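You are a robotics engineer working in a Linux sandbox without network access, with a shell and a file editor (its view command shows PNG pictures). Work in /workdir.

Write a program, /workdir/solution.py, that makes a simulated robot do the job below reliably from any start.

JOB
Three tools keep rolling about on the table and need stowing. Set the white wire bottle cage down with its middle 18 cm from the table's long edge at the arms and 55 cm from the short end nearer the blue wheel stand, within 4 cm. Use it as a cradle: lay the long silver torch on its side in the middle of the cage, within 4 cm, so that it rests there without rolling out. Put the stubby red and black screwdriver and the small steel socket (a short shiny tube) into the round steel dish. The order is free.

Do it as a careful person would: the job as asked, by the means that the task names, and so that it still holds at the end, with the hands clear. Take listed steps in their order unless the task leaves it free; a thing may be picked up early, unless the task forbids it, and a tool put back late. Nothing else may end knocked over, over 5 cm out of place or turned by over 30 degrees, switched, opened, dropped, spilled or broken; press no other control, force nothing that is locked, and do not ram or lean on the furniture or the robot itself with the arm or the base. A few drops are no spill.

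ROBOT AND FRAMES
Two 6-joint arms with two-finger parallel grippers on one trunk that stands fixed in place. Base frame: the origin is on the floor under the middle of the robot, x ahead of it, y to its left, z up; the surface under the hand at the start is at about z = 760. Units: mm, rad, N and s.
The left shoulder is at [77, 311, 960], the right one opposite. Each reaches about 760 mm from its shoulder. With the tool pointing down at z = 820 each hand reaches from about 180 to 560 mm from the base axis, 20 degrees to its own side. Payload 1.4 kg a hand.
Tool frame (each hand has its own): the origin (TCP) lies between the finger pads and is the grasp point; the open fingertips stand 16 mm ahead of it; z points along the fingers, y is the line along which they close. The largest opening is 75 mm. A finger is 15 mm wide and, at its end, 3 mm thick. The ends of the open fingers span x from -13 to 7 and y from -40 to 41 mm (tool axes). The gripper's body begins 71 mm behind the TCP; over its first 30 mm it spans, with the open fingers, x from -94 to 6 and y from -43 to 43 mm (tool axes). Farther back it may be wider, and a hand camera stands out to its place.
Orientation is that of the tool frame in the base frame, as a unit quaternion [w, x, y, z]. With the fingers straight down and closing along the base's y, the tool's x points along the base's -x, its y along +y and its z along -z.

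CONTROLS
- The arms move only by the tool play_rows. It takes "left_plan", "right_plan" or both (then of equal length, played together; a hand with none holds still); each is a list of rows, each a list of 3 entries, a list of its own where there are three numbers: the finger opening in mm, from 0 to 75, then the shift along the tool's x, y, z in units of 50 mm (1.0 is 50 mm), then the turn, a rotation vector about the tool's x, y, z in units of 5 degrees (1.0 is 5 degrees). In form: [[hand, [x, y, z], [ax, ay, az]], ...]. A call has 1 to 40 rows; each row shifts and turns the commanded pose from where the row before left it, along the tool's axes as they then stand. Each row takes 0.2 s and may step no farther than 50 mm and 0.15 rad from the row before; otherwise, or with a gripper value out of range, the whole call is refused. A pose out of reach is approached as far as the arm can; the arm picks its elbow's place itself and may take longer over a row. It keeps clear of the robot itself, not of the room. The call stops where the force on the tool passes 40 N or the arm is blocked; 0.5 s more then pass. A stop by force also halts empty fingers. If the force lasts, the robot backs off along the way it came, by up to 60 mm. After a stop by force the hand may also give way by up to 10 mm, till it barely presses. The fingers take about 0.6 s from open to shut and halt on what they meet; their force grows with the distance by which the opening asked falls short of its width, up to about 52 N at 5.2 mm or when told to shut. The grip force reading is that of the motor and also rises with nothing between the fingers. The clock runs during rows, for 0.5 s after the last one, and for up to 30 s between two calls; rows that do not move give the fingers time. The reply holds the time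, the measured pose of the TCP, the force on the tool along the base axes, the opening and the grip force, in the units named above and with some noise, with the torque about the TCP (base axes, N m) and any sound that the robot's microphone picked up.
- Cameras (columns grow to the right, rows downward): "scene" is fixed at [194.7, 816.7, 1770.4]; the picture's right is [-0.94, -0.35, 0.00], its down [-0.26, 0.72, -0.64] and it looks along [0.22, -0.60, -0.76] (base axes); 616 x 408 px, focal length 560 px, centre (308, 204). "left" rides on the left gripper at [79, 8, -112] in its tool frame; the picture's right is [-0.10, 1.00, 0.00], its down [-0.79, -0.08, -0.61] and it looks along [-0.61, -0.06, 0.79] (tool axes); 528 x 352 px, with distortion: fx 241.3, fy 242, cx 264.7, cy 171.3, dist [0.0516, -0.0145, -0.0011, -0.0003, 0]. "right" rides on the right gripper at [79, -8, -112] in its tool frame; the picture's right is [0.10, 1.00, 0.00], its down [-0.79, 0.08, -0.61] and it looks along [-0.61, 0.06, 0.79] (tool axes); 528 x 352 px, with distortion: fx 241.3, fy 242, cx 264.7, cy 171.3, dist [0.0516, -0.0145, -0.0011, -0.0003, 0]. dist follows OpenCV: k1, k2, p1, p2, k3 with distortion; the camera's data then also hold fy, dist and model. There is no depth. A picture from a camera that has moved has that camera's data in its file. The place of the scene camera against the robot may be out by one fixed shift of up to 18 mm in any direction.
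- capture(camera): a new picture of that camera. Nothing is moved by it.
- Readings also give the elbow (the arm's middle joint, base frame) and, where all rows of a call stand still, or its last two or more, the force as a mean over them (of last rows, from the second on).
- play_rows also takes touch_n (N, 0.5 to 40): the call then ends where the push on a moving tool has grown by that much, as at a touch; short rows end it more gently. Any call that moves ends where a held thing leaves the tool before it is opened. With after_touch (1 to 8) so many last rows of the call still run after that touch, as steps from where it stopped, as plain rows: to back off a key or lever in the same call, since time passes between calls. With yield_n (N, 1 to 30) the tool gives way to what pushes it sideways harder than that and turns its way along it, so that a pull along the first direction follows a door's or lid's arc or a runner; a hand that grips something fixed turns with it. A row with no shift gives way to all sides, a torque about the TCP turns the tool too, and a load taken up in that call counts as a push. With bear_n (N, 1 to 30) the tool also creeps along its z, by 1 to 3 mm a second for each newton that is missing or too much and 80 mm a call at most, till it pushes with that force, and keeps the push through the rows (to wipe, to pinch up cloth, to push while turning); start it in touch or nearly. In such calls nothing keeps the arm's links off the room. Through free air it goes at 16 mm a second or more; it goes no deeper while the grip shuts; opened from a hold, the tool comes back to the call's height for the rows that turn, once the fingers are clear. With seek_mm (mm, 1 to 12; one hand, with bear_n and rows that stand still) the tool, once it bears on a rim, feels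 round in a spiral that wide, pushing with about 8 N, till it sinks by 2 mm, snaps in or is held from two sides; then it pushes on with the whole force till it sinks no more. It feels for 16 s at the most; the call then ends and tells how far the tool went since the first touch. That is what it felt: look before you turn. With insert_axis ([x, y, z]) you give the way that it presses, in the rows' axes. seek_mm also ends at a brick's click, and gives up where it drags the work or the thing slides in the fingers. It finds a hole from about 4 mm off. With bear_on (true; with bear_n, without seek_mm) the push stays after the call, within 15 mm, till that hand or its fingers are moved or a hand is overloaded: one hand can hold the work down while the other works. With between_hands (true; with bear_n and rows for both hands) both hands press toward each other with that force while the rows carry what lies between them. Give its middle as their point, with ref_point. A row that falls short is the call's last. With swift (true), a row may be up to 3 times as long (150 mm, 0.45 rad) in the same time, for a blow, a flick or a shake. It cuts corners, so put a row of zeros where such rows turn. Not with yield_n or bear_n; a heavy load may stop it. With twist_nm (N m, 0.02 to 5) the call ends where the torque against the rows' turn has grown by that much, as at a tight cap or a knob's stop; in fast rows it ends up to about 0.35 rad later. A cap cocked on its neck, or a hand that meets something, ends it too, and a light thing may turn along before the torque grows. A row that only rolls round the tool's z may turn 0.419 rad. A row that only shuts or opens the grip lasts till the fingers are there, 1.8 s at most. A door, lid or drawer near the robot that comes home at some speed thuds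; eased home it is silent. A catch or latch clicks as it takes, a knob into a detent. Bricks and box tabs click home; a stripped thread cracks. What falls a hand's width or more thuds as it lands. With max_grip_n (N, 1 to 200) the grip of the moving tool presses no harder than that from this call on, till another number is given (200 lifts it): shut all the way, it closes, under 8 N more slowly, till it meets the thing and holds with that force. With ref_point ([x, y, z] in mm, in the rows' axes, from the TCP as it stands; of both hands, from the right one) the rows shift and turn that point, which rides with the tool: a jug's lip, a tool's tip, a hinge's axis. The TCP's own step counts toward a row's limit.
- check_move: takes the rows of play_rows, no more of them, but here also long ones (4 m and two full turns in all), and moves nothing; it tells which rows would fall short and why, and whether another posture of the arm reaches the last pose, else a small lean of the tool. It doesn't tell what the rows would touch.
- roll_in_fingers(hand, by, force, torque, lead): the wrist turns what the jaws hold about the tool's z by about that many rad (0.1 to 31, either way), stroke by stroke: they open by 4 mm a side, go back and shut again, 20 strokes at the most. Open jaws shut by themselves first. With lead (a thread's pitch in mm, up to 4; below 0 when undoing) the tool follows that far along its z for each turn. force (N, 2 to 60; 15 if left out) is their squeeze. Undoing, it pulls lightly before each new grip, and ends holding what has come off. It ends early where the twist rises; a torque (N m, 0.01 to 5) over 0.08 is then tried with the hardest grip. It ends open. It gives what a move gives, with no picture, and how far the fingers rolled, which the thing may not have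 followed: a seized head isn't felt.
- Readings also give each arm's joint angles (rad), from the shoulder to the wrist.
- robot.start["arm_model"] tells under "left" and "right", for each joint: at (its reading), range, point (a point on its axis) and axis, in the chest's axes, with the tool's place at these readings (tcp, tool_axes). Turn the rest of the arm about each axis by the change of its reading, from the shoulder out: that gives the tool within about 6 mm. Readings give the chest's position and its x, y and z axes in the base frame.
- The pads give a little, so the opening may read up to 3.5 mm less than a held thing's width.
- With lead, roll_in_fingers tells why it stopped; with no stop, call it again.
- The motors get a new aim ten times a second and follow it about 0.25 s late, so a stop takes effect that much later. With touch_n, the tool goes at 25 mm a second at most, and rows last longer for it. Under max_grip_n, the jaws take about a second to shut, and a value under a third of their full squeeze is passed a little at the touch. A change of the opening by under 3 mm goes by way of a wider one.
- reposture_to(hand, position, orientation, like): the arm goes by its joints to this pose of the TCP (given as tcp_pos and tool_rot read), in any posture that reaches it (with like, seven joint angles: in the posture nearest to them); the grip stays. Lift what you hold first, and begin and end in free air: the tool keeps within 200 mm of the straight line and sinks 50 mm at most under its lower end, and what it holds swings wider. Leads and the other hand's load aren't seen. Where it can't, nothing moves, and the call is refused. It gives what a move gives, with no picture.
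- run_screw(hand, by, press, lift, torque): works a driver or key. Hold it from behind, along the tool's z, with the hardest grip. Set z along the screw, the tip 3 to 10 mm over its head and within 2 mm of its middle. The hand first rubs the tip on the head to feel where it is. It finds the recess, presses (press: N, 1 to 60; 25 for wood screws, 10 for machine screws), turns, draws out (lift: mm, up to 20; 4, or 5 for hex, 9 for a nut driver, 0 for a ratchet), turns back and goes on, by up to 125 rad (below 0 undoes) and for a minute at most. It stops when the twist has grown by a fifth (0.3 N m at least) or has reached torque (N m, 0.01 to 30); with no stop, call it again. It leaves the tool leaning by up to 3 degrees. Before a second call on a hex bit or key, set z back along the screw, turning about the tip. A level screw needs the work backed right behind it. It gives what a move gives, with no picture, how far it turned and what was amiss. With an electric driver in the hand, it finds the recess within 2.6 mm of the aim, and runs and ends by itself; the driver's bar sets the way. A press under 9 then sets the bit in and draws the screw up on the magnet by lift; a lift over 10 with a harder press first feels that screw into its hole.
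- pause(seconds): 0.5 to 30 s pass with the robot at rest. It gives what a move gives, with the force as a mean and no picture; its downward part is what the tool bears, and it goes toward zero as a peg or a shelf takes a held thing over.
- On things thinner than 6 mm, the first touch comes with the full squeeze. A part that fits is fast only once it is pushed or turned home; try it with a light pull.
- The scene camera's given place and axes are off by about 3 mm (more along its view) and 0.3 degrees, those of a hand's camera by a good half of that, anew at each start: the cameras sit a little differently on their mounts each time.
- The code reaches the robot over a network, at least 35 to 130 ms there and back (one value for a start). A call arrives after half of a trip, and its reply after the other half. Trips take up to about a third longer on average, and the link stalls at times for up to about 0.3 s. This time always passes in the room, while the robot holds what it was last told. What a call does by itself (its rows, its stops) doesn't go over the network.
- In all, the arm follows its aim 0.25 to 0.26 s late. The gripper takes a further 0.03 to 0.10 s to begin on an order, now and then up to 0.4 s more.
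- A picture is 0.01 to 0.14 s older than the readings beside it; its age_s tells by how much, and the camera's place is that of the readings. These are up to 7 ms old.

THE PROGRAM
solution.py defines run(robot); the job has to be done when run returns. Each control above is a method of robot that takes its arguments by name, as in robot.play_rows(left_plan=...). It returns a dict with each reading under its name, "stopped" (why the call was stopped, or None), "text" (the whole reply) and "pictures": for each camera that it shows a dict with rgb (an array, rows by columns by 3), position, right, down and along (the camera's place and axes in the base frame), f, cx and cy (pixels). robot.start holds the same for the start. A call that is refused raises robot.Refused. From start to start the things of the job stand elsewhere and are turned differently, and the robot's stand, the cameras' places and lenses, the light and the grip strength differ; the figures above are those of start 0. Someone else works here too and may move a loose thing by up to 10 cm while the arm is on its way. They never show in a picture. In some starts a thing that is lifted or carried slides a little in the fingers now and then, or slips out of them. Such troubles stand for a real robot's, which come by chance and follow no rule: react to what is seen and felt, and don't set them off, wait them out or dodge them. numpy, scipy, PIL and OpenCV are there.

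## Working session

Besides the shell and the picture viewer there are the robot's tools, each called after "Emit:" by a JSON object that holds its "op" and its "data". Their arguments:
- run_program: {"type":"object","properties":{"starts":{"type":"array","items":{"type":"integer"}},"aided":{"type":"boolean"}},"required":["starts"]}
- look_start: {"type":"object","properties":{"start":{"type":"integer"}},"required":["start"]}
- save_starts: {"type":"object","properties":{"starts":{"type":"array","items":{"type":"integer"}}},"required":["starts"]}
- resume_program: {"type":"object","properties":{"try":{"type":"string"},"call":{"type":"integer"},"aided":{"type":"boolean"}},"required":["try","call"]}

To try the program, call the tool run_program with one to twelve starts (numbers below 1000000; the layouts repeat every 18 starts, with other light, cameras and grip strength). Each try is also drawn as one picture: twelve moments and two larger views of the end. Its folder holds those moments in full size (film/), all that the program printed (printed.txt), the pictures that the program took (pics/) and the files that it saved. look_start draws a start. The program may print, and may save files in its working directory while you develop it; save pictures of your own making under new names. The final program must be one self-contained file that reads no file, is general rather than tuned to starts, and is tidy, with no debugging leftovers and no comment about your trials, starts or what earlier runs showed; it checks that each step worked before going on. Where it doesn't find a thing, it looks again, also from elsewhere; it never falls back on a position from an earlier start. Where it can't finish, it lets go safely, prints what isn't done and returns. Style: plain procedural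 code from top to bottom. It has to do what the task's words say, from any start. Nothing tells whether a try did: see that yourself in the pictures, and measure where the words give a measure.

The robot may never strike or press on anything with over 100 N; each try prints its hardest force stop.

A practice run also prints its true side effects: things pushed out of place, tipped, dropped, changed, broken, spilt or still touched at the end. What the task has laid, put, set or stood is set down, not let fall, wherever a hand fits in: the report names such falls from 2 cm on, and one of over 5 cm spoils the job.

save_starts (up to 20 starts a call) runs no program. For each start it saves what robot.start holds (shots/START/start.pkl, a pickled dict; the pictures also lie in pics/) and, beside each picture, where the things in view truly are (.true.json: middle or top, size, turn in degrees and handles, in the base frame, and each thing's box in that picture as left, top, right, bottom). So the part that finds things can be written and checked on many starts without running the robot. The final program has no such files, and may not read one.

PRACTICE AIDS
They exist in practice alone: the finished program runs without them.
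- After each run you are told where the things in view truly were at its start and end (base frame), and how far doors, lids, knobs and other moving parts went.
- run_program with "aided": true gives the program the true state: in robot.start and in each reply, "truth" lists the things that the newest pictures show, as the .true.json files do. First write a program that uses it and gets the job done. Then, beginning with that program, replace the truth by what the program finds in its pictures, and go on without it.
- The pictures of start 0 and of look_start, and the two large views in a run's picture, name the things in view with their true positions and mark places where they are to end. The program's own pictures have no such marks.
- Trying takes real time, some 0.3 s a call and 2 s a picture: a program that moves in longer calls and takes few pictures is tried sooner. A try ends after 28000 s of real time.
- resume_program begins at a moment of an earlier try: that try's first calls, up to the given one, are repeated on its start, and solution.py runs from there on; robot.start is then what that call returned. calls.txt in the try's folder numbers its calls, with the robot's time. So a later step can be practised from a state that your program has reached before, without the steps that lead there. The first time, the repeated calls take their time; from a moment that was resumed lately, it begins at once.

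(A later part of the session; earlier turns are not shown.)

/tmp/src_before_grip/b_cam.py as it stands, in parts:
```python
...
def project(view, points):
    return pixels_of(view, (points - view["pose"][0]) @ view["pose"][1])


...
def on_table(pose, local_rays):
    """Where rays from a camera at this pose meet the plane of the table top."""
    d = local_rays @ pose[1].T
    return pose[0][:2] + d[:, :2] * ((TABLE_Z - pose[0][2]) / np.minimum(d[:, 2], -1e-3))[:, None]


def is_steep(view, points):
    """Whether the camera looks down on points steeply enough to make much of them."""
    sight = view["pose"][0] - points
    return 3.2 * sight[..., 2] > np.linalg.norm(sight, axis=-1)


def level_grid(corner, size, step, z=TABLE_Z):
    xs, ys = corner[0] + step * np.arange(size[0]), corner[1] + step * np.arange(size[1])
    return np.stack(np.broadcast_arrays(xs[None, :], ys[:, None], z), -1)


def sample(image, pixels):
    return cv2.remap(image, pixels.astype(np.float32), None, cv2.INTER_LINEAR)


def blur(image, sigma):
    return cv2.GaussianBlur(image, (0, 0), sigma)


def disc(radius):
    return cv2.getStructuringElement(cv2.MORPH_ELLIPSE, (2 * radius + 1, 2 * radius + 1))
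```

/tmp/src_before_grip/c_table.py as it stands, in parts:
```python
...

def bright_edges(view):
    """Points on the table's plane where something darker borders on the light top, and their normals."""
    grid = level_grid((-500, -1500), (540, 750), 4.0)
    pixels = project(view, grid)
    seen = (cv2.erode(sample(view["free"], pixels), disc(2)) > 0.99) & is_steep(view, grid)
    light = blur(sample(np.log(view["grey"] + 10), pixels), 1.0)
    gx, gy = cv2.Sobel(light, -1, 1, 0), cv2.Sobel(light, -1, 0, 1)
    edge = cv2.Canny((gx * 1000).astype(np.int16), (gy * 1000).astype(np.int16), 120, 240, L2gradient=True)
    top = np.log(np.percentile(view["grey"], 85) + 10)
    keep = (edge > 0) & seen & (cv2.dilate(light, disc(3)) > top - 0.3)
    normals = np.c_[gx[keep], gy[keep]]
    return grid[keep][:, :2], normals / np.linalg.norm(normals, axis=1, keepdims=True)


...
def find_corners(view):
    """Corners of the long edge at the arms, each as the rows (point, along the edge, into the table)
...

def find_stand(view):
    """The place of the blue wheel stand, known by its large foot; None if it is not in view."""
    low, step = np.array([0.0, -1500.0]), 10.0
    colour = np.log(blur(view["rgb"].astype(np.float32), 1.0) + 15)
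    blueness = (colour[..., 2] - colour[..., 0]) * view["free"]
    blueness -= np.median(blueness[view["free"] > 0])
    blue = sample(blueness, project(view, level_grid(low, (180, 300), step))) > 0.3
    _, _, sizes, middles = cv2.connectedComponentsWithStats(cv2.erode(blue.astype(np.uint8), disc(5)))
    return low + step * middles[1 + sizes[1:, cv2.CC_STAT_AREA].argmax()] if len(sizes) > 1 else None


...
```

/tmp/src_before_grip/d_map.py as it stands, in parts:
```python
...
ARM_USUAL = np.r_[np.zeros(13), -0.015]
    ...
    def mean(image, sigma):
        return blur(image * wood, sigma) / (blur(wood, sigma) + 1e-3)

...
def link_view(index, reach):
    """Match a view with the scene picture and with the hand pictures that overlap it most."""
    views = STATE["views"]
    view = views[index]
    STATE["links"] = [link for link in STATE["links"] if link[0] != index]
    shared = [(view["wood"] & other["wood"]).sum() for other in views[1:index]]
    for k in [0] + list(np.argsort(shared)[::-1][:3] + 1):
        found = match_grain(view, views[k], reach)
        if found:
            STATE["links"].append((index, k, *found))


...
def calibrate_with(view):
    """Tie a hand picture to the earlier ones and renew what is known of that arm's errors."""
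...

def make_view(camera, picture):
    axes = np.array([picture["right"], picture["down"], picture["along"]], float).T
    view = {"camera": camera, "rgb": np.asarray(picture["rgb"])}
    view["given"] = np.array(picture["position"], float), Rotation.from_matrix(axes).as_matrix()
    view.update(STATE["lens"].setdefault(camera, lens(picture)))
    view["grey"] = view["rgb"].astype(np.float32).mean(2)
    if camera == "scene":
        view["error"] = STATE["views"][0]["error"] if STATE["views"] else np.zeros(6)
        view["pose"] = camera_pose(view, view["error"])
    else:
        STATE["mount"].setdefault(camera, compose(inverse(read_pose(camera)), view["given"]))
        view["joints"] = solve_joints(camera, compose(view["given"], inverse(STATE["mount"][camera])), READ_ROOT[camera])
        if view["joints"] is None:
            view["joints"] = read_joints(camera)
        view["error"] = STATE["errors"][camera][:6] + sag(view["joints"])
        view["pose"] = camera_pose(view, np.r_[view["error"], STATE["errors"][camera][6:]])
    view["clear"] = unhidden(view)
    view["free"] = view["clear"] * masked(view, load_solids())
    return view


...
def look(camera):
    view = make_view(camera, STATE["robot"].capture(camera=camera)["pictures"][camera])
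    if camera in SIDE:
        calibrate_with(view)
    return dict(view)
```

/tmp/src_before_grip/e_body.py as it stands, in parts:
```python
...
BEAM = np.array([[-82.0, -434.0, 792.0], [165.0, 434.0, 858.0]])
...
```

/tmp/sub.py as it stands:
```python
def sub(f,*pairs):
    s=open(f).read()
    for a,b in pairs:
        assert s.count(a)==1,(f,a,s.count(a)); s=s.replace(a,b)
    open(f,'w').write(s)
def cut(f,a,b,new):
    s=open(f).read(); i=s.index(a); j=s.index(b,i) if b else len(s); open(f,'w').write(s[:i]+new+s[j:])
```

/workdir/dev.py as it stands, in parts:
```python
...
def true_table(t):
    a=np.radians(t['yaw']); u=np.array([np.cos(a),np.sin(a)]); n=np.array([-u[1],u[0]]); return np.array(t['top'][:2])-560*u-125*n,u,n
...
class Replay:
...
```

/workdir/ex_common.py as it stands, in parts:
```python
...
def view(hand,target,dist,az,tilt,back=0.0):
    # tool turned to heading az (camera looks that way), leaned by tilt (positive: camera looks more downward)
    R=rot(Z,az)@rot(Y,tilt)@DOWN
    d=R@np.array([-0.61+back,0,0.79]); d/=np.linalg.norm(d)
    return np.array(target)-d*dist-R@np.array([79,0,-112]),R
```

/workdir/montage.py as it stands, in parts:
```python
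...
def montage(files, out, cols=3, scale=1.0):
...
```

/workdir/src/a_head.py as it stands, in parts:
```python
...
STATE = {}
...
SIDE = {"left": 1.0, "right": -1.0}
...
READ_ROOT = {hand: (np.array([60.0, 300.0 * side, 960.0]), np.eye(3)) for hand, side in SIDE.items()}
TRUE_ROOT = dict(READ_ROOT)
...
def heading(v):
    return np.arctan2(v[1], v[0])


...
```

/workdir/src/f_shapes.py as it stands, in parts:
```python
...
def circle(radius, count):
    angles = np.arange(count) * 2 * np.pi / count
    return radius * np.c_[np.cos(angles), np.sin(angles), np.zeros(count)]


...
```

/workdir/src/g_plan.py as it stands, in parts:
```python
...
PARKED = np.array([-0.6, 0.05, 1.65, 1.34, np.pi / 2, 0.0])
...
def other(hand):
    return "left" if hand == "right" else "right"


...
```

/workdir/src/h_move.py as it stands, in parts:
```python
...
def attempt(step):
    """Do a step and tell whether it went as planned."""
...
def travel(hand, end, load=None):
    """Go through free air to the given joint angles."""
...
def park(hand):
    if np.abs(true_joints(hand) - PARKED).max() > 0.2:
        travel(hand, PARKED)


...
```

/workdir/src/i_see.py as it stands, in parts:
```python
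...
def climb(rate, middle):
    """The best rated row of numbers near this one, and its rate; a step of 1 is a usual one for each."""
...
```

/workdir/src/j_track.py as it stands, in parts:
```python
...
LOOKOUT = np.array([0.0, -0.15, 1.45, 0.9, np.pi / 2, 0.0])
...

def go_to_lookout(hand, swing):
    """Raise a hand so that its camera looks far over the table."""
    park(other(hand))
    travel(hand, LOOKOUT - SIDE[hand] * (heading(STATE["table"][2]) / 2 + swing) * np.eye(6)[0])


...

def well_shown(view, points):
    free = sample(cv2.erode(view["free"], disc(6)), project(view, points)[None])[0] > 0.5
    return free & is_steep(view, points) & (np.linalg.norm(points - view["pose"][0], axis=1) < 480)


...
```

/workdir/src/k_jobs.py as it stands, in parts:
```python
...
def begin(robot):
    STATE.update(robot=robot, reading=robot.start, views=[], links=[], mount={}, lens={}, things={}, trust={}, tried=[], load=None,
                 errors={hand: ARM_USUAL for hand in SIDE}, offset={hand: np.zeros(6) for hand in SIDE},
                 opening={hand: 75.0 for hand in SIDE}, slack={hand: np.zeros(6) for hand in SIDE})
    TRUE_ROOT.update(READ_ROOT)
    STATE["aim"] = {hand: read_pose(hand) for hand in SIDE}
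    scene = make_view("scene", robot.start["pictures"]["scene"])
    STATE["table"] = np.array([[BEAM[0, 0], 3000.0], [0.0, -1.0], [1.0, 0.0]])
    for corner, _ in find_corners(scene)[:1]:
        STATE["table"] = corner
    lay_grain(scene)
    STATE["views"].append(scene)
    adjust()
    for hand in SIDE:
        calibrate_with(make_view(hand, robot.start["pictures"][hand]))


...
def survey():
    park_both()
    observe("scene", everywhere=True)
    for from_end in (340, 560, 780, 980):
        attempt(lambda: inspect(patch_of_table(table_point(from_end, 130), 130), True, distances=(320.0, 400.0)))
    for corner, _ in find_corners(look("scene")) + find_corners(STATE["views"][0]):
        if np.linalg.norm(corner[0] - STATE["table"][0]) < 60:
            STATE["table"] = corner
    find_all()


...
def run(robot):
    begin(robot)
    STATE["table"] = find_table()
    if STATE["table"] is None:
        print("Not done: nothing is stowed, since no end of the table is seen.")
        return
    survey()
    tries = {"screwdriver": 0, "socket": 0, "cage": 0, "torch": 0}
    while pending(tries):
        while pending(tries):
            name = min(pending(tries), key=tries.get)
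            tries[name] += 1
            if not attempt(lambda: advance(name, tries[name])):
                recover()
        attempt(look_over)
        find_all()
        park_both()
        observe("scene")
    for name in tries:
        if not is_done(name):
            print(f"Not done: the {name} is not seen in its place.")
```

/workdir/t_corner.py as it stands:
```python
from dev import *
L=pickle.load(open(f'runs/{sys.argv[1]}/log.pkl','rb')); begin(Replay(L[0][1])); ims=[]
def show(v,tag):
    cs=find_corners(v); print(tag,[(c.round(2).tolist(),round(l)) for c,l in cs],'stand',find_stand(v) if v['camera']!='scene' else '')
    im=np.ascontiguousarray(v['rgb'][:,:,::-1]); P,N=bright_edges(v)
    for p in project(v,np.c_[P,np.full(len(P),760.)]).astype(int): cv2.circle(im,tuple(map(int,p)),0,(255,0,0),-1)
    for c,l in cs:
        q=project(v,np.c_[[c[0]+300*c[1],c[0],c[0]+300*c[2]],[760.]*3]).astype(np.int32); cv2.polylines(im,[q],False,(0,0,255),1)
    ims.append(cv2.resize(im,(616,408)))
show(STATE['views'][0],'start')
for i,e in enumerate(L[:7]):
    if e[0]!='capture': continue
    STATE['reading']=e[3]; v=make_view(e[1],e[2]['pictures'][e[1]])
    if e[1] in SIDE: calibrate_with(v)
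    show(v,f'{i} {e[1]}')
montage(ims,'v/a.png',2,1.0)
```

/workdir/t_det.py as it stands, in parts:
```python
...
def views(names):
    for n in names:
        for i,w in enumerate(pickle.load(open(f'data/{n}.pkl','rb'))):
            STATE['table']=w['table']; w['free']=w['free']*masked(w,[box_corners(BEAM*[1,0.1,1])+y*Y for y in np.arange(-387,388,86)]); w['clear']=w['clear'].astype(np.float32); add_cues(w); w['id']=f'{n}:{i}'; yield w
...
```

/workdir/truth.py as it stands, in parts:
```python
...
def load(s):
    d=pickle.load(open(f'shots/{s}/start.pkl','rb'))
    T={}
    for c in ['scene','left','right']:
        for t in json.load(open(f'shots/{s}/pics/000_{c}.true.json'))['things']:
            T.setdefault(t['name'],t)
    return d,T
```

View /workdir/v/a.png

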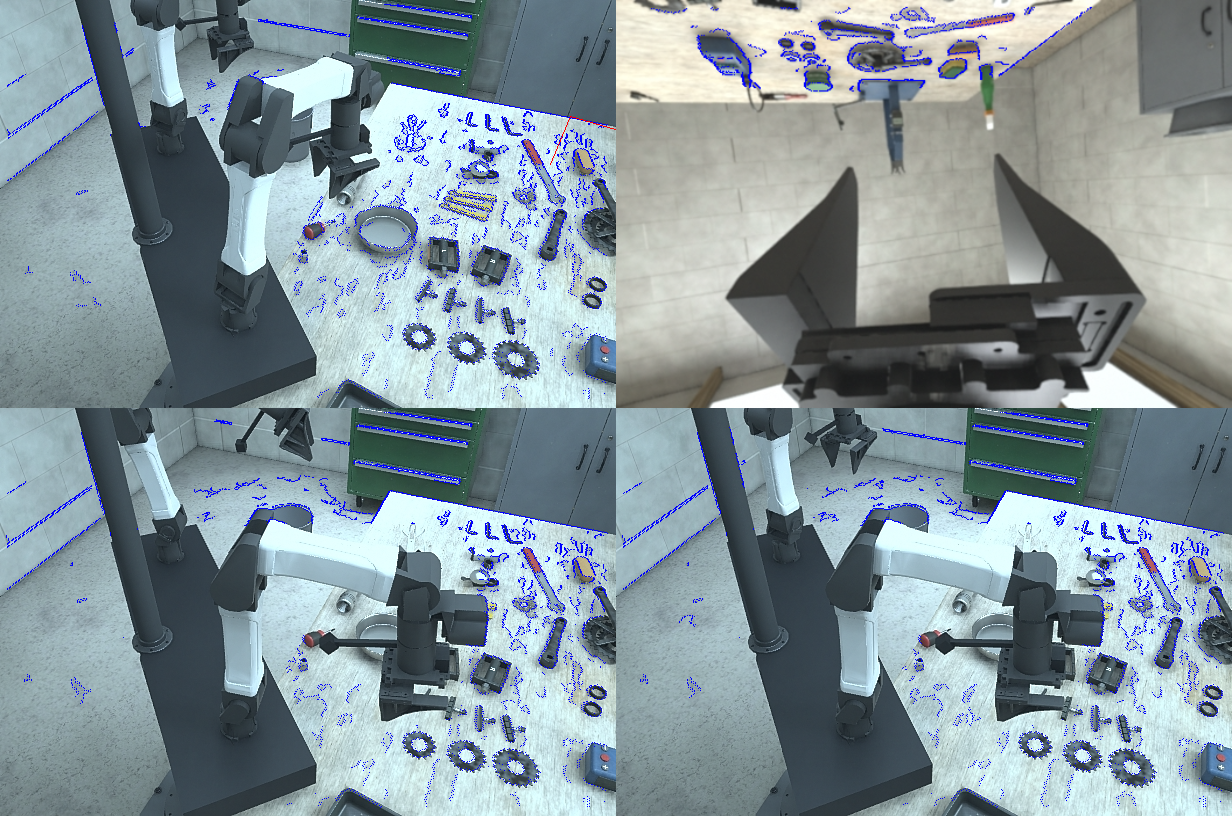

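```bash
cd /workdir; ls shots | wc -l; ls runs | wc -l; ls runs/*/log.pkl | wc -l; cat truth.py montage.py; cp -r src src_027
```

```text
78
91
87
import json, pickle, numpy as np
def load(s):
    d=pickle.load(open(f'shots/{s}/start.pkl','rb'))
    T={}
    for c in ['scene','left','right']:
        for t in json.load(open(f'shots/{s}/pics/000_{c}.true.json'))['things']:
            T.setdefault(t['name'],t)
    return d,T
import sys, cv2, numpy as np
def montage(files, out, cols=3, scale=1.0):
    ims=[cv2.imread(f) if isinstance(f,str) else f for f in files]
    ims=[cv2.resize(i,None,fx=scale,fy=scale,interpolation=cv2.INTER_CUBIC if scale>1 else cv2.INTER_AREA) for i in ims]
    h=max(i.shape[0] for i in ims); w=max(i.shape[1] for i in ims)
    rows=(len(ims)+cols-1)//cols
    M=np.zeros((rows*h,cols*w,3),np.uint8)
    for k,i in enumerate(ims):
        M[(k//cols)*h:(k//cols)*h+i.shape[0],(k%cols)*w:(k%cols)*w+i.shape[1]]=i
    cv2.imwrite(out,M)
if __name__=='__main__':
    montage(sys.argv[4:],sys.argv[1],int(sys.argv[2]),float(sys.argv[3]))
```

Emit:
{"op": "save_starts", "data": {"starts": [217,300,301,302,303,304,305,306,307,308,309,310,311,312,313,314,315,316,317,318]}}

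```text
shots/217: start.pkl, pics/000_scene.true.json, pics/000_right.true.json, pics/000_left.true.json
shots/300: start.pkl, pics/000_scene.true.json, pics/000_right.true.json, pics/000_left.true.json
shots/301: start.pkl, pics/000_scene.true.json, pics/000_right.true.json, pics/000_left.true.json
shots/302: start.pkl, pics/000_scene.true.json, pics/000_right.true.json, pics/000_left.true.json
shots/303: start.pkl, pics/000_scene.true.json, pics/000_right.true.json, pics/000_left.true.json
shots/304: start.pkl, pics/000_scene.true.json, pics/000_right.true.json, pics/000_left.true.json
shots/305: start.pkl, pics/000_scene.true.json, pics/000_right.true.json, pics/000_left.true.json
shots/306: start.pkl, pics/000_scene.true.json, pics/000_right.true.json, pics/000_left.true.json
shots/307: start.pkl, pics/000_scene.true.json, pics/000_right.true.json, pics/000_left.true.json
shots/308: start.pkl, pics/000_scene.true.json, pics/000_right.true.json, pics/000_left.true.json
shots/309: start.pkl, pics/000_scene.true.json, pics/000_right.true.json, pics/000_left.true.json
shots/310: start.pkl, pics/000_scene.true.json, pics/000_right.true.json, pics/000_left.true.json
shots/311: start.pkl, pics/000_scene.true.json, pics/000_right.true.json, pics/000_left.true.json
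shots/312: start.pkl, pics/000_scene.true.json, pics/000_right.true.json, pics/000_left.true.json
shots/313: start.pkl, pics/000_scene.true.json, pics/000_right.true.json, pics/000_left.true.json
shots/314: start.pkl, pics/000_scene.true.json, pics/000_right.true.json, pics/000_left.true.json
shots/315: start.pkl, pics/000_scene.true.json, pics/000_right.true.json, pics/000_left.true.json
shots/316: start.pkl, pics/000_scene.true.json, pics/000_right.true.json, pics/000_left.true.json
shots/317: start.pkl, pics/000_scene.true.json, pics/000_right.true.json, pics/000_left.true.json
shots/318: start.pkl, pics/000_scene.true.json, pics/000_right.true.json, pics/000_left.true.json
```

Emit:
{"op": "save_starts", "data": {"starts": [319,320,321,322,323,324,325,326,327,328,329,330,331,332,333,334,335,336,337,338]}}

```text
shots/319: start.pkl, pics/000_scene.true.json, pics/000_right.true.json, pics/000_left.true.json
shots/320: start.pkl, pics/000_scene.true.json, pics/000_right.true.json, pics/000_left.true.json
shots/321: start.pkl, pics/000_scene.true.json, pics/000_right.true.json, pics/000_left.true.json
shots/322: start.pkl, pics/000_scene.true.json, pics/000_right.true.json, pics/000_left.true.json
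shots/323: start.pkl, pics/000_scene.true.json, pics/000_right.true.json, pics/000_left.true.json
shots/324: start.pkl, pics/000_scene.true.json, pics/000_right.true.json, pics/000_left.true.json
shots/325: start.pkl, pics/000_scene.true.json, pics/000_right.true.json, pics/000_left.true.json
shots/326: start.pkl, pics/000_scene.true.json, pics/000_right.true.json, pics/000_left.true.json
shots/327: start.pkl, pics/000_scene.true.json, pics/000_right.true.json, pics/000_left.true.json
shots/328: start.pkl, pics/000_scene.true.json, pics/000_right.true.json, pics/000_left.true.json
shots/329: start.pkl, pics/000_scene.true.json, pics/000_right.true.json, pics/000_left.true.json
shots/330: start.pkl, pics/000_scene.true.json, pics/000_right.true.json, pics/000_left.true.json
shots/331: start.pkl, pics/000_scene.true.json, pics/000_right.true.json, pics/000_left.true.json
shots/332: start.pkl, pics/000_scene.true.json, pics/000_right.true.json, pics/000_left.true.json
shots/333: start.pkl, pics/000_scene.true.json, pics/000_right.true.json, pics/000_left.true.json
shots/334: start.pkl, pics/000_scene.true.json, pics/000_right.true.json, pics/000_left.true.json
shots/335: start.pkl, pics/000_scene.true.json, pics/000_right.true.json, pics/000_left.true.json
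shots/336: start.pkl, pics/000_scene.true.json, pics/000_right.true.json, pics/000_left.true.json
shots/337: start.pkl, pics/000_scene.true.json, pics/000_right.true.json, pics/000_left.true.json
shots/338: start.pkl, pics/000_scene.true.json, pics/000_right.true.json, pics/000_left.true.json
```

Emit:
{"op": "save_starts", "data": {"starts": [339,340,341,342,343,344,345,346,347,348,349,350,351,352,353,354,355,356,357,358]}}

```text
shots/339: start.pkl, pics/000_scene.true.json, pics/000_right.true.json, pics/000_left.true.json
shots/340: start.pkl, pics/000_scene.true.json, pics/000_right.true.json, pics/000_left.true.json
shots/341: start.pkl, pics/000_scene.true.json, pics/000_right.true.json, pics/000_left.true.json
shots/342: start.pkl, pics/000_scene.true.json, pics/000_right.true.json, pics/000_left.true.json
shots/343: start.pkl, pics/000_scene.true.json, pics/000_right.true.json, pics/000_left.true.json
shots/344: start.pkl, pics/000_scene.true.json, pics/000_right.true.json, pics/000_left.true.json
shots/345: start.pkl, pics/000_scene.true.json, pics/000_right.true.json, pics/000_left.true.json
shots/346: start.pkl, pics/000_scene.true.json, pics/000_right.true.json, pics/000_left.true.json
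shots/347: start.pkl, pics/000_scene.true.json, pics/000_right.true.json, pics/000_left.true.json
shots/348: start.pkl, pics/000_scene.true.json, pics/000_right.true.json, pics/000_left.true.json
shots/349: start.pkl, pics/000_scene.true.json, pics/000_right.true.json, pics/000_left.true.json
shots/350: start.pkl, pics/000_scene.true.json, pics/000_right.true.json, pics/000_left.true.json
shots/351: start.pkl, pics/000_scene.true.json, pics/000_right.true.json, pics/000_left.true.json
shots/352: start.pkl, pics/000_scene.true.json, pics/000_right.true.json, pics/000_left.true.json
shots/353: start.pkl, pics/000_scene.true.json, pics/000_right.true.json, pics/000_left.true.json
shots/354: start.pkl, pics/000_scene.true.json, pics/000_right.true.json, pics/000_left.true.json
shots/355: start.pkl, pics/000_scene.true.json, pics/000_right.true.json, pics/000_left.true.json
shots/356: start.pkl, pics/000_scene.true.json, pics/000_right.true.json, pics/000_left.true.json
shots/357: start.pkl, pics/000_scene.true.json, pics/000_right.true.json, pics/000_left.true.json
shots/358: start.pkl, pics/000_scene.true.json, pics/000_right.true.json, pics/000_left.true.json
```

```bash
cd /workdir && export OMP_NUM_THREADS=1 && cat > t_step.py <<'E'
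"""step across the true table edges in the start scene pictures"""
from dev import *
import os
def table_of(s):
    for k in range(s%18,78,18):
        T=load(k)[1]
        if 'table front strip' in T: return np.array(true_table(T['table front strip']))
if __name__=='__main__':
  rows=[]
  for s in sorted(int(d) for d in os.listdir('shots')):
    d,T=load(s); tb=table_of(s); STATE.update(robot=None,reading=d,views=[],links=[],mount={},lens={},things={},load=None,errors={h:ARM_USUAL for h in SIDE},offset={h:np.zeros(6) for h in SIDE}); TRUE_ROOT.update(READ_ROOT)
    v=make_view('scene',d['pictures']['scene']); c,u,n=tb; col=np.log(v['rgb'].astype(np.float32)+10); out=[]
    for a,b,L in((u,n,1400),(n,u,900)):
        g=c+np.arange(0,L,4.)[:,None,None]*a+np.arange(-40,41,4.)[None,:,None]*b; g=np.concatenate([g,np.full(g.shape[:2]+(1,),760.)],-1); px=project(v,g)
        ok=(sample(v['free'],px)[:,5:16].min(1)>0.99)&is_steep(v,g[:,10]); im=sample(col,px)[ok]
        if ok.sum()<3: out+=[0,0,0]; continue
        l=np.median(im.mean(2),0); w=np.median(im[...,0]-im[...,2],0); k=np.argmax(l[3:]-l[:-3]); out+=[ok.sum()*4,l[k+3]-l[k],w[k+3]-w[k]]
    cs=find_corners(v); err=np.linalg.norm(cs[0][0][0]-c) if cs else -1
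    rows.append([s,*v['pose'][0].round(-1),*out,err])
  R=np.array(rows); np.set_printoptions(precision=2,suppress=True,linewidth=170)
  print('s cam  front(len,light,warm) end(len,light,warm) olderr')
  print(R[np.argsort(R[:,5])[:12]]); print(R[(R[:,-1]<0)|(R[:,-1]>40)]); print(np.percentile(R[:,4:10],[0,5,25,50,95],axis=0)); print(len(R))
E
python t_step.py
```

```text
s cam  front(len,light,warm) end(len,light,warm) olderr
[[ 312.    570.   -340.   1700.    752.      0.18   -0.04  444.      0.53   -0.01   -1.  ]
 [  62.    130.   -930.   1800.    796.      0.21   -0.03  576.      1.38   -0.12    3.92]
 [  53.   1270.     20.   1840.   1232.      0.22   -0.04  400.      0.19   -0.12   32.95]
 [  30.   1110.    -30.   1450.   1192.      0.23    0.02  160.      0.37   -0.1    22.42]
 [ 304.    670.   -780.   1440.    956.      0.24   -0.02  212.      0.56   -0.06   28.57]
 [  44.    350.   -630.   1650.    848.      0.24   -0.02  400.      0.49   -0.08   16.88]
 [ 341.    930.    -60.   1640.   1264.      0.27    0.02  164.      0.41   -0.05   24.06]
 [   6.    830.   -120.   1640.    860.      0.28   -0.04  292.      0.37   -0.08   10.98]
 [ 217.    -70.   -910.   1710.    172.      0.28    0.01  716.      0.94    0.19  594.73]
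 [  66.    780.   -170.   1680.   1400.      0.29   -0.02  224.      0.38   -0.02   13.4 ]
 [  59.   1080.   -530.   1430.    928.      0.29   -0.05  196.      1.      0.02   22.48]
 [ 342.   1410.   -480.   1730.   1012.      0.3    -0.06  328.      0.27   -0.05   11.91]]
[[ 217.    -70.   -910.   1710.    172.      0.28    0.01  716.      0.94    0.19  594.73]
 [ 312.    570.   -340.   1700.    752.      0.18   -0.04  444.      0.53   -0.01   -1.  ]]
[[ 172.      0.18   -0.37   56.      0.16   -0.46]
 [ 601.      0.28   -0.28   63.4     0.21   -0.26]
 [ 920.      0.34   -0.08  117.      0.27   -0.09]
 [ 972.      0.47   -0.04  198.      0.32   -0.05]
 [1400.      1.07    0.01  565.8     1.02    0.  ]]
138
```

```bash
cd /workdir && export OMP_NUM_THREADS=1 && python - <<'E'
from sub import *
cut('src/c_table.py','def bright_edges(view):','def find_stand(view):','''EDGE_CELL, EDGE_STEP = 4.0, 8.0
EDGE_GRID = level_grid((-500, -1500), (540, 750), EDGE_CELL)


def bright_edges(view):
    """Top view of the table's plane in three layers: the normal wherever something darker borders on
    the light top, and what is in view."""
    pixels = project(view, EDGE_GRID)
    seen = (cv2.erode(sample(view["free"], pixels), disc(2)) > 0.99) & is_steep(view, EDGE_GRID)
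    light = blur(sample(np.log(view["grey"] + 10), pixels), 1.0)
    gx, gy = cv2.Sobel(light, -1, 1, 0), cv2.Sobel(light, -1, 0, 1)
    edge = cv2.Canny((gx * 1000).astype(np.int16), (gy * 1000).astype(np.int16), 120, 240, L2gradient=True)
    top = np.log(np.percentile(view["grey"], 85) + 10)
    keep = ((edge > 0) & seen & (cv2.dilate(light, disc(3)) > top - 0.3)) / (np.hypot(gx, gy) + 1e-6)
    return np.dstack([3.2 * blur(gx * keep, 1.3), 3.2 * blur(gy * keep, 1.3), seen]).astype(np.float32)


def edge_fit(edges, points, normal):
    """How much speaks for an edge with this normal at each point; nothing either way where it isn't in view."""
    gx, gy, seen = np.moveaxis(sample(edges, (points - EDGE_GRID[0, 0, :2]) / EDGE_CELL), -1, 0)
    facing, askew = gx * normal[..., 0] + gy * normal[..., 1], gx * normal[..., 1] - gy * normal[..., 0]
    return np.clip(facing - 2 * np.abs(askew), 0, 1.2) - 0.3 * seen


def square_axes(angle, sense):
    """The directions along the table's edge and into the table."""
    inward = np.stack([np.cos(angle), np.sin(angle)], -1)
    return sense * inward[..., ::-1] * [1, -1], inward


def front_edge(edges):
    """The angle and the distance of the line before the robot that has the longest stretch of edge."""
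    steps, distances, found = np.arange(-1500, 1500, EDGE_STEP), np.arange(100, 450, EDGE_CELL), []
    for angle in np.radians(np.arange(-100, 100, 0.5)):
        along, inward = square_axes(angle, 1)
        run = edge_fit(edges, np.outer(distances, inward)[:, None] + np.outer(steps, along), inward).cumsum(1)
        stretch = (run - np.minimum.accumulate(run, axis=1)).max(1)
        found.append((stretch.max(), angle, distances[stretch.argmax()]))
    return max(found)[1:]


def corner_fit(edges, sense, tried):
    """For rows of a corner's place and angle, the fits along the table's long edge and along its end."""
    (along, inward), steps = square_axes(tried[:, 2:], sense), np.arange(EDGE_STEP, 2400, EDGE_STEP)[:, None]
    return (edge_fit(edges, tried[:, None, :2] + steps * along, inward),
            edge_fit(edges, tried[:, None, :2] + steps[:75] * inward, along))


def find_corners(views):
    """Corners of the long edge at the arms, the surest first, each as the rows (point, along the edge,
    into the table) together with the length for which that edge is seen to run on."""
    edges = np.sum([bright_edges(view) for view in views], axis=0)
    edges /= np.maximum(edges[..., 2:], 1)
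    (angle, distance), corners = front_edge(edges), []
    for sense in (1, -1):
        def rate(tried):
            front, end = corner_fit(edges, sense, tried)
            return front.cumsum(1).max(1) + end.sum(1)

        along, inward = square_axes(angle, sense)
        tried = np.insert(distance * inward + np.outer(np.arange(-1500, 1500, EDGE_CELL), along), 2, angle, axis=1)
        rough, usual = tried[rate(tried).argmax()], np.array([2.0, 2.0, 0.003])
        best = rough + usual * climb(lambda moves: rate(rough + usual * moves), np.zeros(3))[0]
        (front,), (end,) = corner_fit(edges, sense, best[None])
        STATE["dbg"].append((front.cumsum().max(), end.sum()))
        if front.cumsum().max() > 15 and end.sum() > 3:
            corners.append((end.sum(), np.array([best[:2], *square_axes(best[2], sense)]), EDGE_STEP * front.cumsum().argmax()))
    return [corner[1:] for corner in sorted(corners, key=lambda corner: -corner[0])]


''')
sub('src/k_jobs.py',('''    for corner, _ in find_corners(scene)[:1]:
        STATE["table"] = corner
''',''))
sub('src/d_map.py',('''def make_view(camera, picture):''','''def tied_views():
    """The first scene picture and the hand pictures that are tied to another one."""
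    tied = {0} | {index for link in STATE["links"] for index in link[:2]}
    return [STATE["views"][index] for index in sorted(tied)]


def make_view(camera, picture):'''))
E
cat > t_table.py <<'E'
"""table finder on start pictures"""
from t_step import *
S=sorted(int(d) for d in os.listdir('shots'))[int(sys.argv[1])::int(sys.argv[2])]; R=[]
for s in S:
    d,T=load(s); tb=table_of(s); t0=time.time(); begin(Replay(d)); t1=time.time(); row=[s,len(tied_views())]
    for V in ([STATE['views'][0]],tied_views()):
        STATE['dbg']=[]; cs=find_corners(V); goal=lambda c:c[0]+550*c[1]+180*c[2]
        row+=[*STATE['dbg'][0],STATE['dbg'][1][1],np.linalg.norm(goal(cs[0][0])-goal(tb)) if cs else -1,cs[0][1] if cs else 0]
    R.append(row+[sum(l[1]==0 for l in STATE['links']),time.time()-t1])
np.save(f'/tmp/tab{sys.argv[1]}.npy',R)
E
(timeout 560 python t_table.py 0 2 & timeout 560 python t_table.py 1 2; wait); cat > t_table2.py <<'E'
import numpy as np
np.set_printoptions(precision=1,suppress=True,linewidth=170)
R=np.vstack([np.load(f'/tmp/tab{k}.npy') for k in (0,1)])
print('s nviews | scene: front end otherend err len | pooled: front end otherend err len | scenelinks time')
print(np.percentile(R,[0,5,50,95,100],axis=0)); print(R[(R[:,5]<0)|(R[:,5]>35)|(R[:,10]<0)|(R[:,10]>35)]); print(np.bincount(R[:,1].astype(int)))
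E
python t_table2.py
```

```text
s nviews | scene: front end otherend err len | pooled: front end otherend err len | scenelinks time
[[   0.     1.     0.6    0.    -3.    -1.     0.     5.2    4.    -3.1   -1.     0.     0.     1.2]
 [   6.9    2.    46.7    5.7   -0.     0.7  898.    52.4    6.5    0.     0.5  928.     1.     1.2]
 [  68.5    3.    77.2   16.9    0.     3.1 1468.    79.7   18.     0.     2.8 1468.     2.     1.3]
 [ 351.1    3.   120.4   58.2    3.4    8.9 1809.2  117.5   59.7    3.7    8.4 1816.     2.     1.4]
 [ 358.     3.   132.1   64.     5.4  604.3 2056.   128.2   63.4    5.4   17.8 2056.     2.     1.5]]
[[  42.     3.    91.4    2.9    3.7  604.3 1680.    92.7   17.9    3.7    0.7 1584.     2.     1.3]
 [ 217.     3.     0.6    0.     0.    -1.     0.    62.1   63.4    1.    11.8  736.     1.     1.3]
 [ 312.     3.     5.2   23.3    0.    -1.     0.     5.2   23.3    0.    -1.     0.     2.     1.3]]
[  0   3  20 115]
```

```bash
cd /workdir && export OMP_NUM_THREADS=1 && cat > t_table3.py <<'E'
from t_step import *
ims=[]
for s in map(int,sys.argv[1:]):
    d,T=load(s); begin(Replay(d)); tb=table_of(s)
    for v in STATE['views']:
        im=np.ascontiguousarray(v['rgb'][:,:,::-1]); e=bright_edges(v); m=np.hypot(e[...,0],e[...,1])>0.8
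        for p in project(v,EDGE_GRID[m]).astype(int): cv2.circle(im,tuple(map(int,p)),0,(255,0,0),-1)
        ims.append(cv2.resize(im,(528,352)))
montage(ims,'v/a.png',3,0.85)
E
python t_table3.py 312 217
```

```text
(no output)
```

View /workdir/v/a.png

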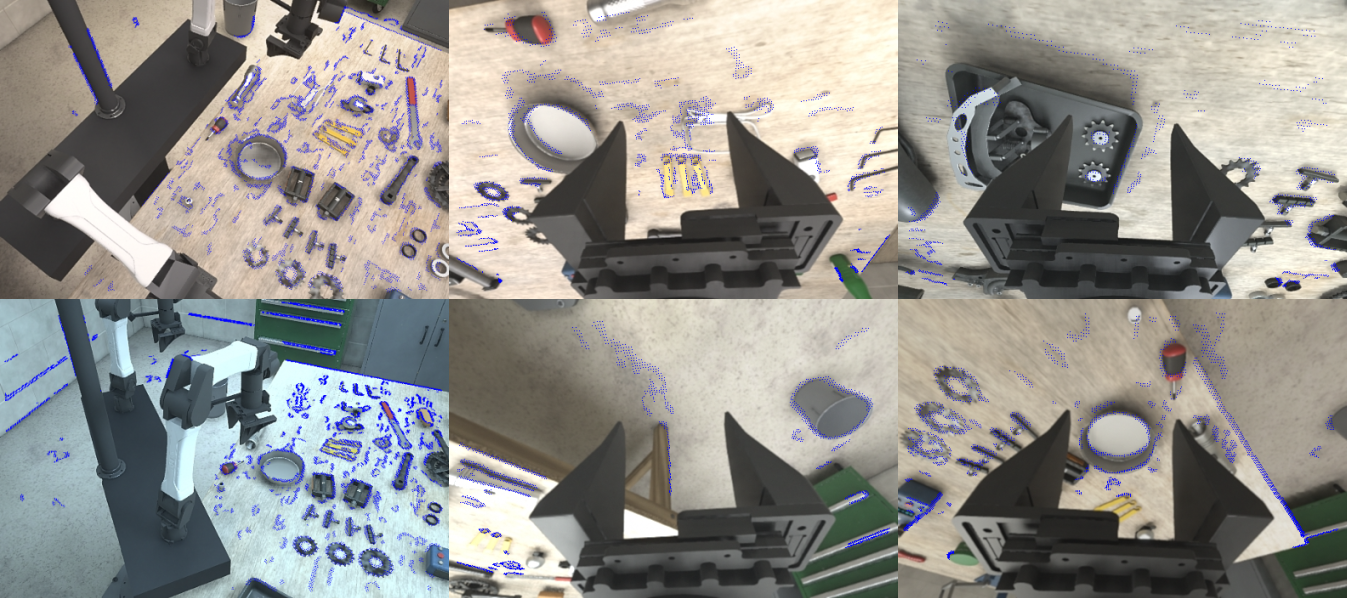

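```bash
cd /workdir && export OMP_NUM_THREADS=1 && python - <<'E'
from sub import *
cut('src/j_track.py','def go_to_lookout(hand, swing):','def well_shown(view, points):','''def renew_table():
    """Fit the table's corner to all pictures so far; tells whether it is surely at the short end nearer the
    blue wheel stand, as it is if the table is seen to run on for more than twice its distance from the stand."""
    corners, stand = find_corners(tied_views() + [look("scene")]), STATE["stand"]
    nearer = [corner for corner, length in corners if stand is not None and (stand - corner[0]) @ corner[1] < length / 2]
    STATE["table"] = (nearer + [corner for corner, _ in corners] + [STATE["table"]])[0]
    return bool(nearer)


def look_about(hand, posture, yaw):
    park(other(hand))
    travel(hand, np.r_[-SIDE[hand] * yaw, posture[1:]])
    view = look(hand)
    if STATE["stand"] is None:
        STATE["stand"] = find_stand(view)


def find_table():
    """Look far over the table and down at its edges, to either side, till its corner is sure."""
    renew_table()
    ahead = heading(STATE["table"][2]) / 2
    for posture, yaw in ((LOOKOUT, ahead), (PARKED, 1.15), (PARKED, 0.0), (LOOKOUT, 0.9), (PARKED, 1.6)):
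        for hand, side in SIDE.items():
            attempt(lambda: look_about(hand, posture, yaw if yaw is ahead else side * yaw))
            if renew_table():
                return


''')
sub('src/j_track.py',('''    ahead = heading(STATE["table"][2]) / 2
    for posture, yaw in ((LOOKOUT, ahead), (PARKED, 1.15), (PARKED, 0.0), (LOOKOUT, 0.9), (PARKED, 1.6)):
        for hand, side in SIDE.items():
            attempt(lambda: look_about(hand, posture, yaw if yaw is ahead else side * yaw))
''','''    for posture, outward in ((LOOKOUT, 0.0), (PARKED, 1.15), (PARKED, 0.2), (LOOKOUT, 0.9), (PARKED, 1.6)):
        for hand in SIDE:
            attempt(lambda: look_about(hand, posture, outward))
'''),
('''def look_about(hand, posture, yaw):
    park(other(hand))
    travel(hand, np.r_[-SIDE[hand] * yaw, posture[1:]])
''','''def look_about(hand, posture, outward):
    park(other(hand))
    travel(hand, np.r_[-outward - SIDE[hand] * heading(STATE["table"][2]) / 2, posture[1:]])
'''))
sub('src/c_table.py',
('''        STATE["dbg"].append((front.cumsum().max(), end.sum()))
        if front.cumsum().max() > 15 and end.sum() > 3:''','''        if front.cumsum().max() > 20 and end.sum() > 8:'''),
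('''EDGE_CELL, EDGE_STEP = 4.0, 8.0
''','''UNKNOWN_TABLE = np.array([[-80.0, 3000.0], [0.0, -1.0], [1.0, 0.0]])
EDGE_CELL, EDGE_STEP = 4.0, 8.0
'''))
sub('src/d_map.py',
('''    """Match a view with the scene picture and with the hand pictures that overlap it most."""''',
'''    """Match a view with the scene picture and, once the table can be told from the floor, with the
    hand pictures that overlap it most."""'''),
('''for other in views[1:index]]
''','''for other in views[1:index] if STATE["table"] is not UNKNOWN_TABLE]
'''))
sub('src/k_jobs.py',
('''    STATE["table"] = np.array([[BEAM[0, 0], 3000.0], [0.0, -1.0], [1.0, 0.0]])
''',''),
('''    STATE.update(robot=robot, reading=robot.start, views=[], links=[], mount={}, lens={}, things={}, trust={}, tried=[], load=None,
''','''    STATE.update(robot=robot, reading=robot.start, views=[], links=[], mount={}, lens={},
                 table=UNKNOWN_TABLE, stand=None, things={}, trust={}, tried=[], load=None,
'''),
('''    for corner, _ in find_corners(look("scene")) + find_corners(STATE["views"][0]):
        if np.linalg.norm(corner[0] - STATE["table"][0]) < 60:
            STATE["table"] = corner
''','''    renew_table()
'''),
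('''    STATE["table"] = find_table()
    if STATE["table"] is None:
''','''    find_table()
    if STATE["table"] is UNKNOWN_TABLE:
'''))
E
cat > t_table4.py <<'E'
"""table finder and calibration on the first captures of logged runs (up to the first PICK)"""
from t_step import *
runs=[r for r in sorted(os.listdir('runs')) if r>='018' and os.path.exists(f'runs/{r}/log.pkl') and r[:3] not in('022',)][int(sys.argv[1])::int(sys.argv[2])]
G=find_corners.__globals__; R=[]
for r in runs:
    L=pickle.load(open(f'runs/{r}/log.pkl','rb')); s=int(r.split('start')[1]); tb=table_of(s); begin(Replay(L[0][1])); goal=lambda c:c[0]+550*c[1]+180*c[2]
    err=lambda: -1 if STATE['table'] is UNKNOWN_TABLE else np.linalg.norm(goal(STATE['table'])-goal(tb))
    scene=[STATE['views'][0]]; G['look']=lambda c:scene[0]; renew_table(); row=[s,err()]; n=0
    for e in L:
        if e[0]=='note' and 'PICK' in e[1]: break
        if e[0]!='capture': continue
        STATE['reading']=e[3]; v=make_view(e[1],e[2]['pictures'][e[1]])
        if e[1] in SIDE:
            calibrate_with(v); n+=1
            if n==1: STATE['stand']=find_stand(v)
        else:
            scene[0]=v
            if n==1 and len(row)==2: row+=[renew_table(),err()]
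        if n>=5 and e[1]=='scene': break
    row+=[renew_table(),err()]; c=STATE['table']; d=goal(c)-goal(tb); row+=[d@tb[1],d@tb[2],(STATE['stand']-c[0])@c[1] if STATE['stand'] is not None else -1]
    cs=find_corners(tied_views()+scene); R.append(row+[len(cs),cs[0][1] if cs else 0]); 
    if len(R[-1])!=11: print(r,R.pop())
np.save(f'/tmp/tab{sys.argv[1]}.npy',np.array(R,float))
E
(timeout 570 python t_table4.py 0 2 & timeout 570 python t_table4.py 1 2; wait); python - <<'E'
import numpy as np
np.set_printoptions(precision=1,suppress=True,linewidth=170)
R=np.vstack([np.load(f'/tmp/tab{k}.npy') for k in (0,1)])
print(len(R),'s err0 | sure err | sure err du dn stand ncorner len'); print(np.percentile(R,[0,5,50,95,100],axis=0)); print(R[(R[:,2]==0)|(R[:,5]>8)|(R[:,9]!=1)])
E
```

```text
51 s err0 | sure err | sure err du dn stand ncorner len
[[   0.    -1.     0.     0.     0.     0.    -6.4   -1.9   -1.     1.   752. ]
 [   6.    -0.5    0.     0.5    0.     0.6   -3.    -0.4  324.     1.   848. ]
 [ 116.     2.     1.     3.     1.     2.5    0.5    1.   415.6    1.  1440. ]
 [ 214.5    9.4    1.    11.4    1.     5.4    3.9    3.1  440.7    1.  1804. ]
 [ 217.    38.1    1.    38.     1.     6.7    5.1    5.6  488.     1.  1824. ]]
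[[ 203.     2.5    0.     2.1    0.     0.7   -0.7    0.3  415.1    1.   752. ]
 [ 217.    10.3    0.    10.8    0.     5.8    1.6    5.6  428.5    1.   752. ]
 [ 100.     2.6    0.     2.8    0.     6.7   -6.4    2.    -1.     1.  1440. ]
 [ 206.     3.3    0.     3.8    0.     2.8    2.6    1.   434.8    1.   840. ]]
```

```bash
cd /workdir && export OMP_NUM_THREADS=1 && ls runs | grep start100; cat > t_stand.py <<'E'
from t_step import *
runs=[r for r in sorted(os.listdir('runs')) if r>='018' and os.path.exists(f'runs/{r}/log.pkl') and r[:3] not in('022',)][int(sys.argv[1])::int(sys.argv[2])]
G=find_corners.__globals__; R=[]
for r in runs:
    L=pickle.load(open(f'runs/{r}/log.pkl','rb')); s=int(r.split('start')[1]); tb=table_of(s); begin(Replay(L[0][1]))
    scene=[STATE['views'][0]]; G['look']=lambda c:scene[0]; renew_table()
    e=[e for e in L if e[0]=='capture'][0]; STATE['reading']=e[3]; v=make_view(e[1],e[2]['pictures'][e[1]]); calibrate_with(v); st=find_stand(v)
    top=np.vstack([on_table(STATE['views'][a]['pose'],f) for a,_,f,_ in STATE['links']]+[tb[0]])
    colour=np.log(blur(v['rgb'].astype(np.float32),1.0)+15); b=colour[...,2]-colour[...,0]; b-=np.median(b[v['free']>0]); foot=tb[0]+np.array([[a,d] for a in range(370,540,20) for d in range(1000,1160,20)])@tb[1:]
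    R.append([s,((top-tb[0])@tb[1]).max(),-1 if st is None else (st-tb[0])@tb[1],np.median(sample(b,project(v,np.c_[foot,np.full(len(foot),760.)])[None]))])
    if st is None: cv2.imwrite('v/a.png',v['rgb'][:,:,::-1]); print(r,R[-1])
np.save(f'/tmp/tab{sys.argv[1]}.npy',np.array(R,float))
E
(timeout 570 python t_stand.py 0 2 & timeout 570 python t_stand.py 1 2; wait); python - <<'E'
import numpy as np
np.set_printoptions(precision=2,suppress=True,linewidth=170)
R=np.vstack([np.load(f'/tmp/tab{k}.npy') for k in (0,1)])
print(len(R),'s len stand blue'); print(np.percentile(R,[0,5,50,95,100],axis=0)); print(R[R[:,1]<2*R[:,2]])
E
```

```text
019_start100
019_start100 [100, np.float64(1074.8261087752417), -1, np.float32(-0.0053808456)]
51 s len stand blue
[[   0.      0.     -1.     -0.01]
 [   6.    903.62  325.87    0.04]
 [ 116.   1014.72  416.06    0.34]
 [ 214.5  1248.1   442.13    0.37]
 [ 217.   1324.07  482.93    0.38]]
[[107.     0.   433.42   0.34]
 [209.     0.   359.86   0.17]]
```

View /workdir/v/a.png

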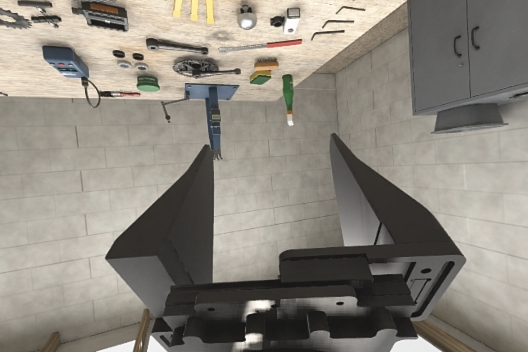

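```bash
cd /workdir && export OMP_NUM_THREADS=1 && cat > t_links.py <<'E'
from t_step import *
ims=[]
for r in sys.argv[1:]:
    L=pickle.load(open(f'runs/{r}/log.pkl','rb')); s=int(r.split('start')[1]); tb=table_of(s); begin(Replay(L[0][1])); G=find_corners.__globals__
    ims+=[cv2.resize(np.ascontiguousarray(v['rgb'][:,:,::-1]),(528,352)) for v in STATE['views']][:3]; ims+=[ims[-1]*0]*(-len(ims)%3)
    scene=[STATE['views'][0]]; G['look']=lambda c:scene[0]; renew_table(); n=0
    for e in L:
        if e[0]!='capture' or e[1]=='scene': continue
        STATE['reading']=e[3]; v=make_view(e[1],e[2]['pictures'][e[1]]); calibrate_with(v); n+=1
        if n==9: break
    print(r,[v['camera'][0] for v in STATE['views']],[(a,b,len(f)) for a,b,f,_ in STATE['links']],STATE['views'][0]['error'][:3],[np.degrees(STATE['errors'][h][3:6]) for h in SIDE])
montage(ims,'v/a.png',3,0.8)
E
python t_links.py 020_start107 026_start209
```

```text
020_start107 ['s', 'l', 'r', 'l', 'l', 'l', 'l', 'r', 'l', 'l', 'l', 'l'] [(4, np.int64(1), 53), (5, np.int64(1), 55), (5, np.int64(4), 56), (6, 0, 47), (6, np.int64(2), 62), (6, np.int64(1), 49), (6, np.int64(5), 16), (7, 0, 60), (7, np.int64(2), 51), (7, np.int64(1), 38), (7, np.int64(6), 40), (8, 0, 69), (8, np.int64(2), 45), (8, np.int64(6), 36), (8, np.int64(7), 41), (9, 0, 51), (9, np.int64(8), 63), (9, np.int64(7), 54), (9, np.int64(6), 43), (10, 0, 50), (10, np.int64(9), 52), (10, np.int64(2), 52), (10, np.int64(8), 46), (11, 0, 45), (11, np.int64(1), 65), (11, np.int64(6), 68), (11, np.int64(2), 31)] [  5.44   2.25 -13.76] [array([-2.24,  0.25, -1.09]), array([ 2.  ,  1.05, -0.62])]
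026_start209 ['s', 'l', 'r', 'l', 'l', 'l', 'r', 'r', 'r', 'r', 'r', 'r'] [(4, np.int64(2), 45), (5, np.int64(4), 36), (5, np.int64(2), 49), (6, 0, 68), (6, np.int64(5), 48), (6, np.int64(4), 47), (6, np.int64(2), 61), (7, 0, 59), (7, np.int64(6), 63), (7, np.int64(2), 52), (7, np.int64(5), 46), (8, 0, 62), (8, np.int64(7), 54), (8, np.int64(6), 41), (8, np.int64(5), 50), (9, 0, 41), (9, np.int64(7), 61), (9, np.int64(8), 42), (9, np.int64(6), 39), (10, 0, 42), (10, np.int64(7), 37), (10, np.int64(9), 51), (10, np.int64(6), 56), (11, 0, 64), (11, np.int64(7), 64), (11, np.int64(5), 58), (11, np.int64(2), 56)] [ -2.38   5.57 -13.25] [array([ 1.33, -1.38, -1.5 ]), array([-0.72, -0.62,  0.55])]
```

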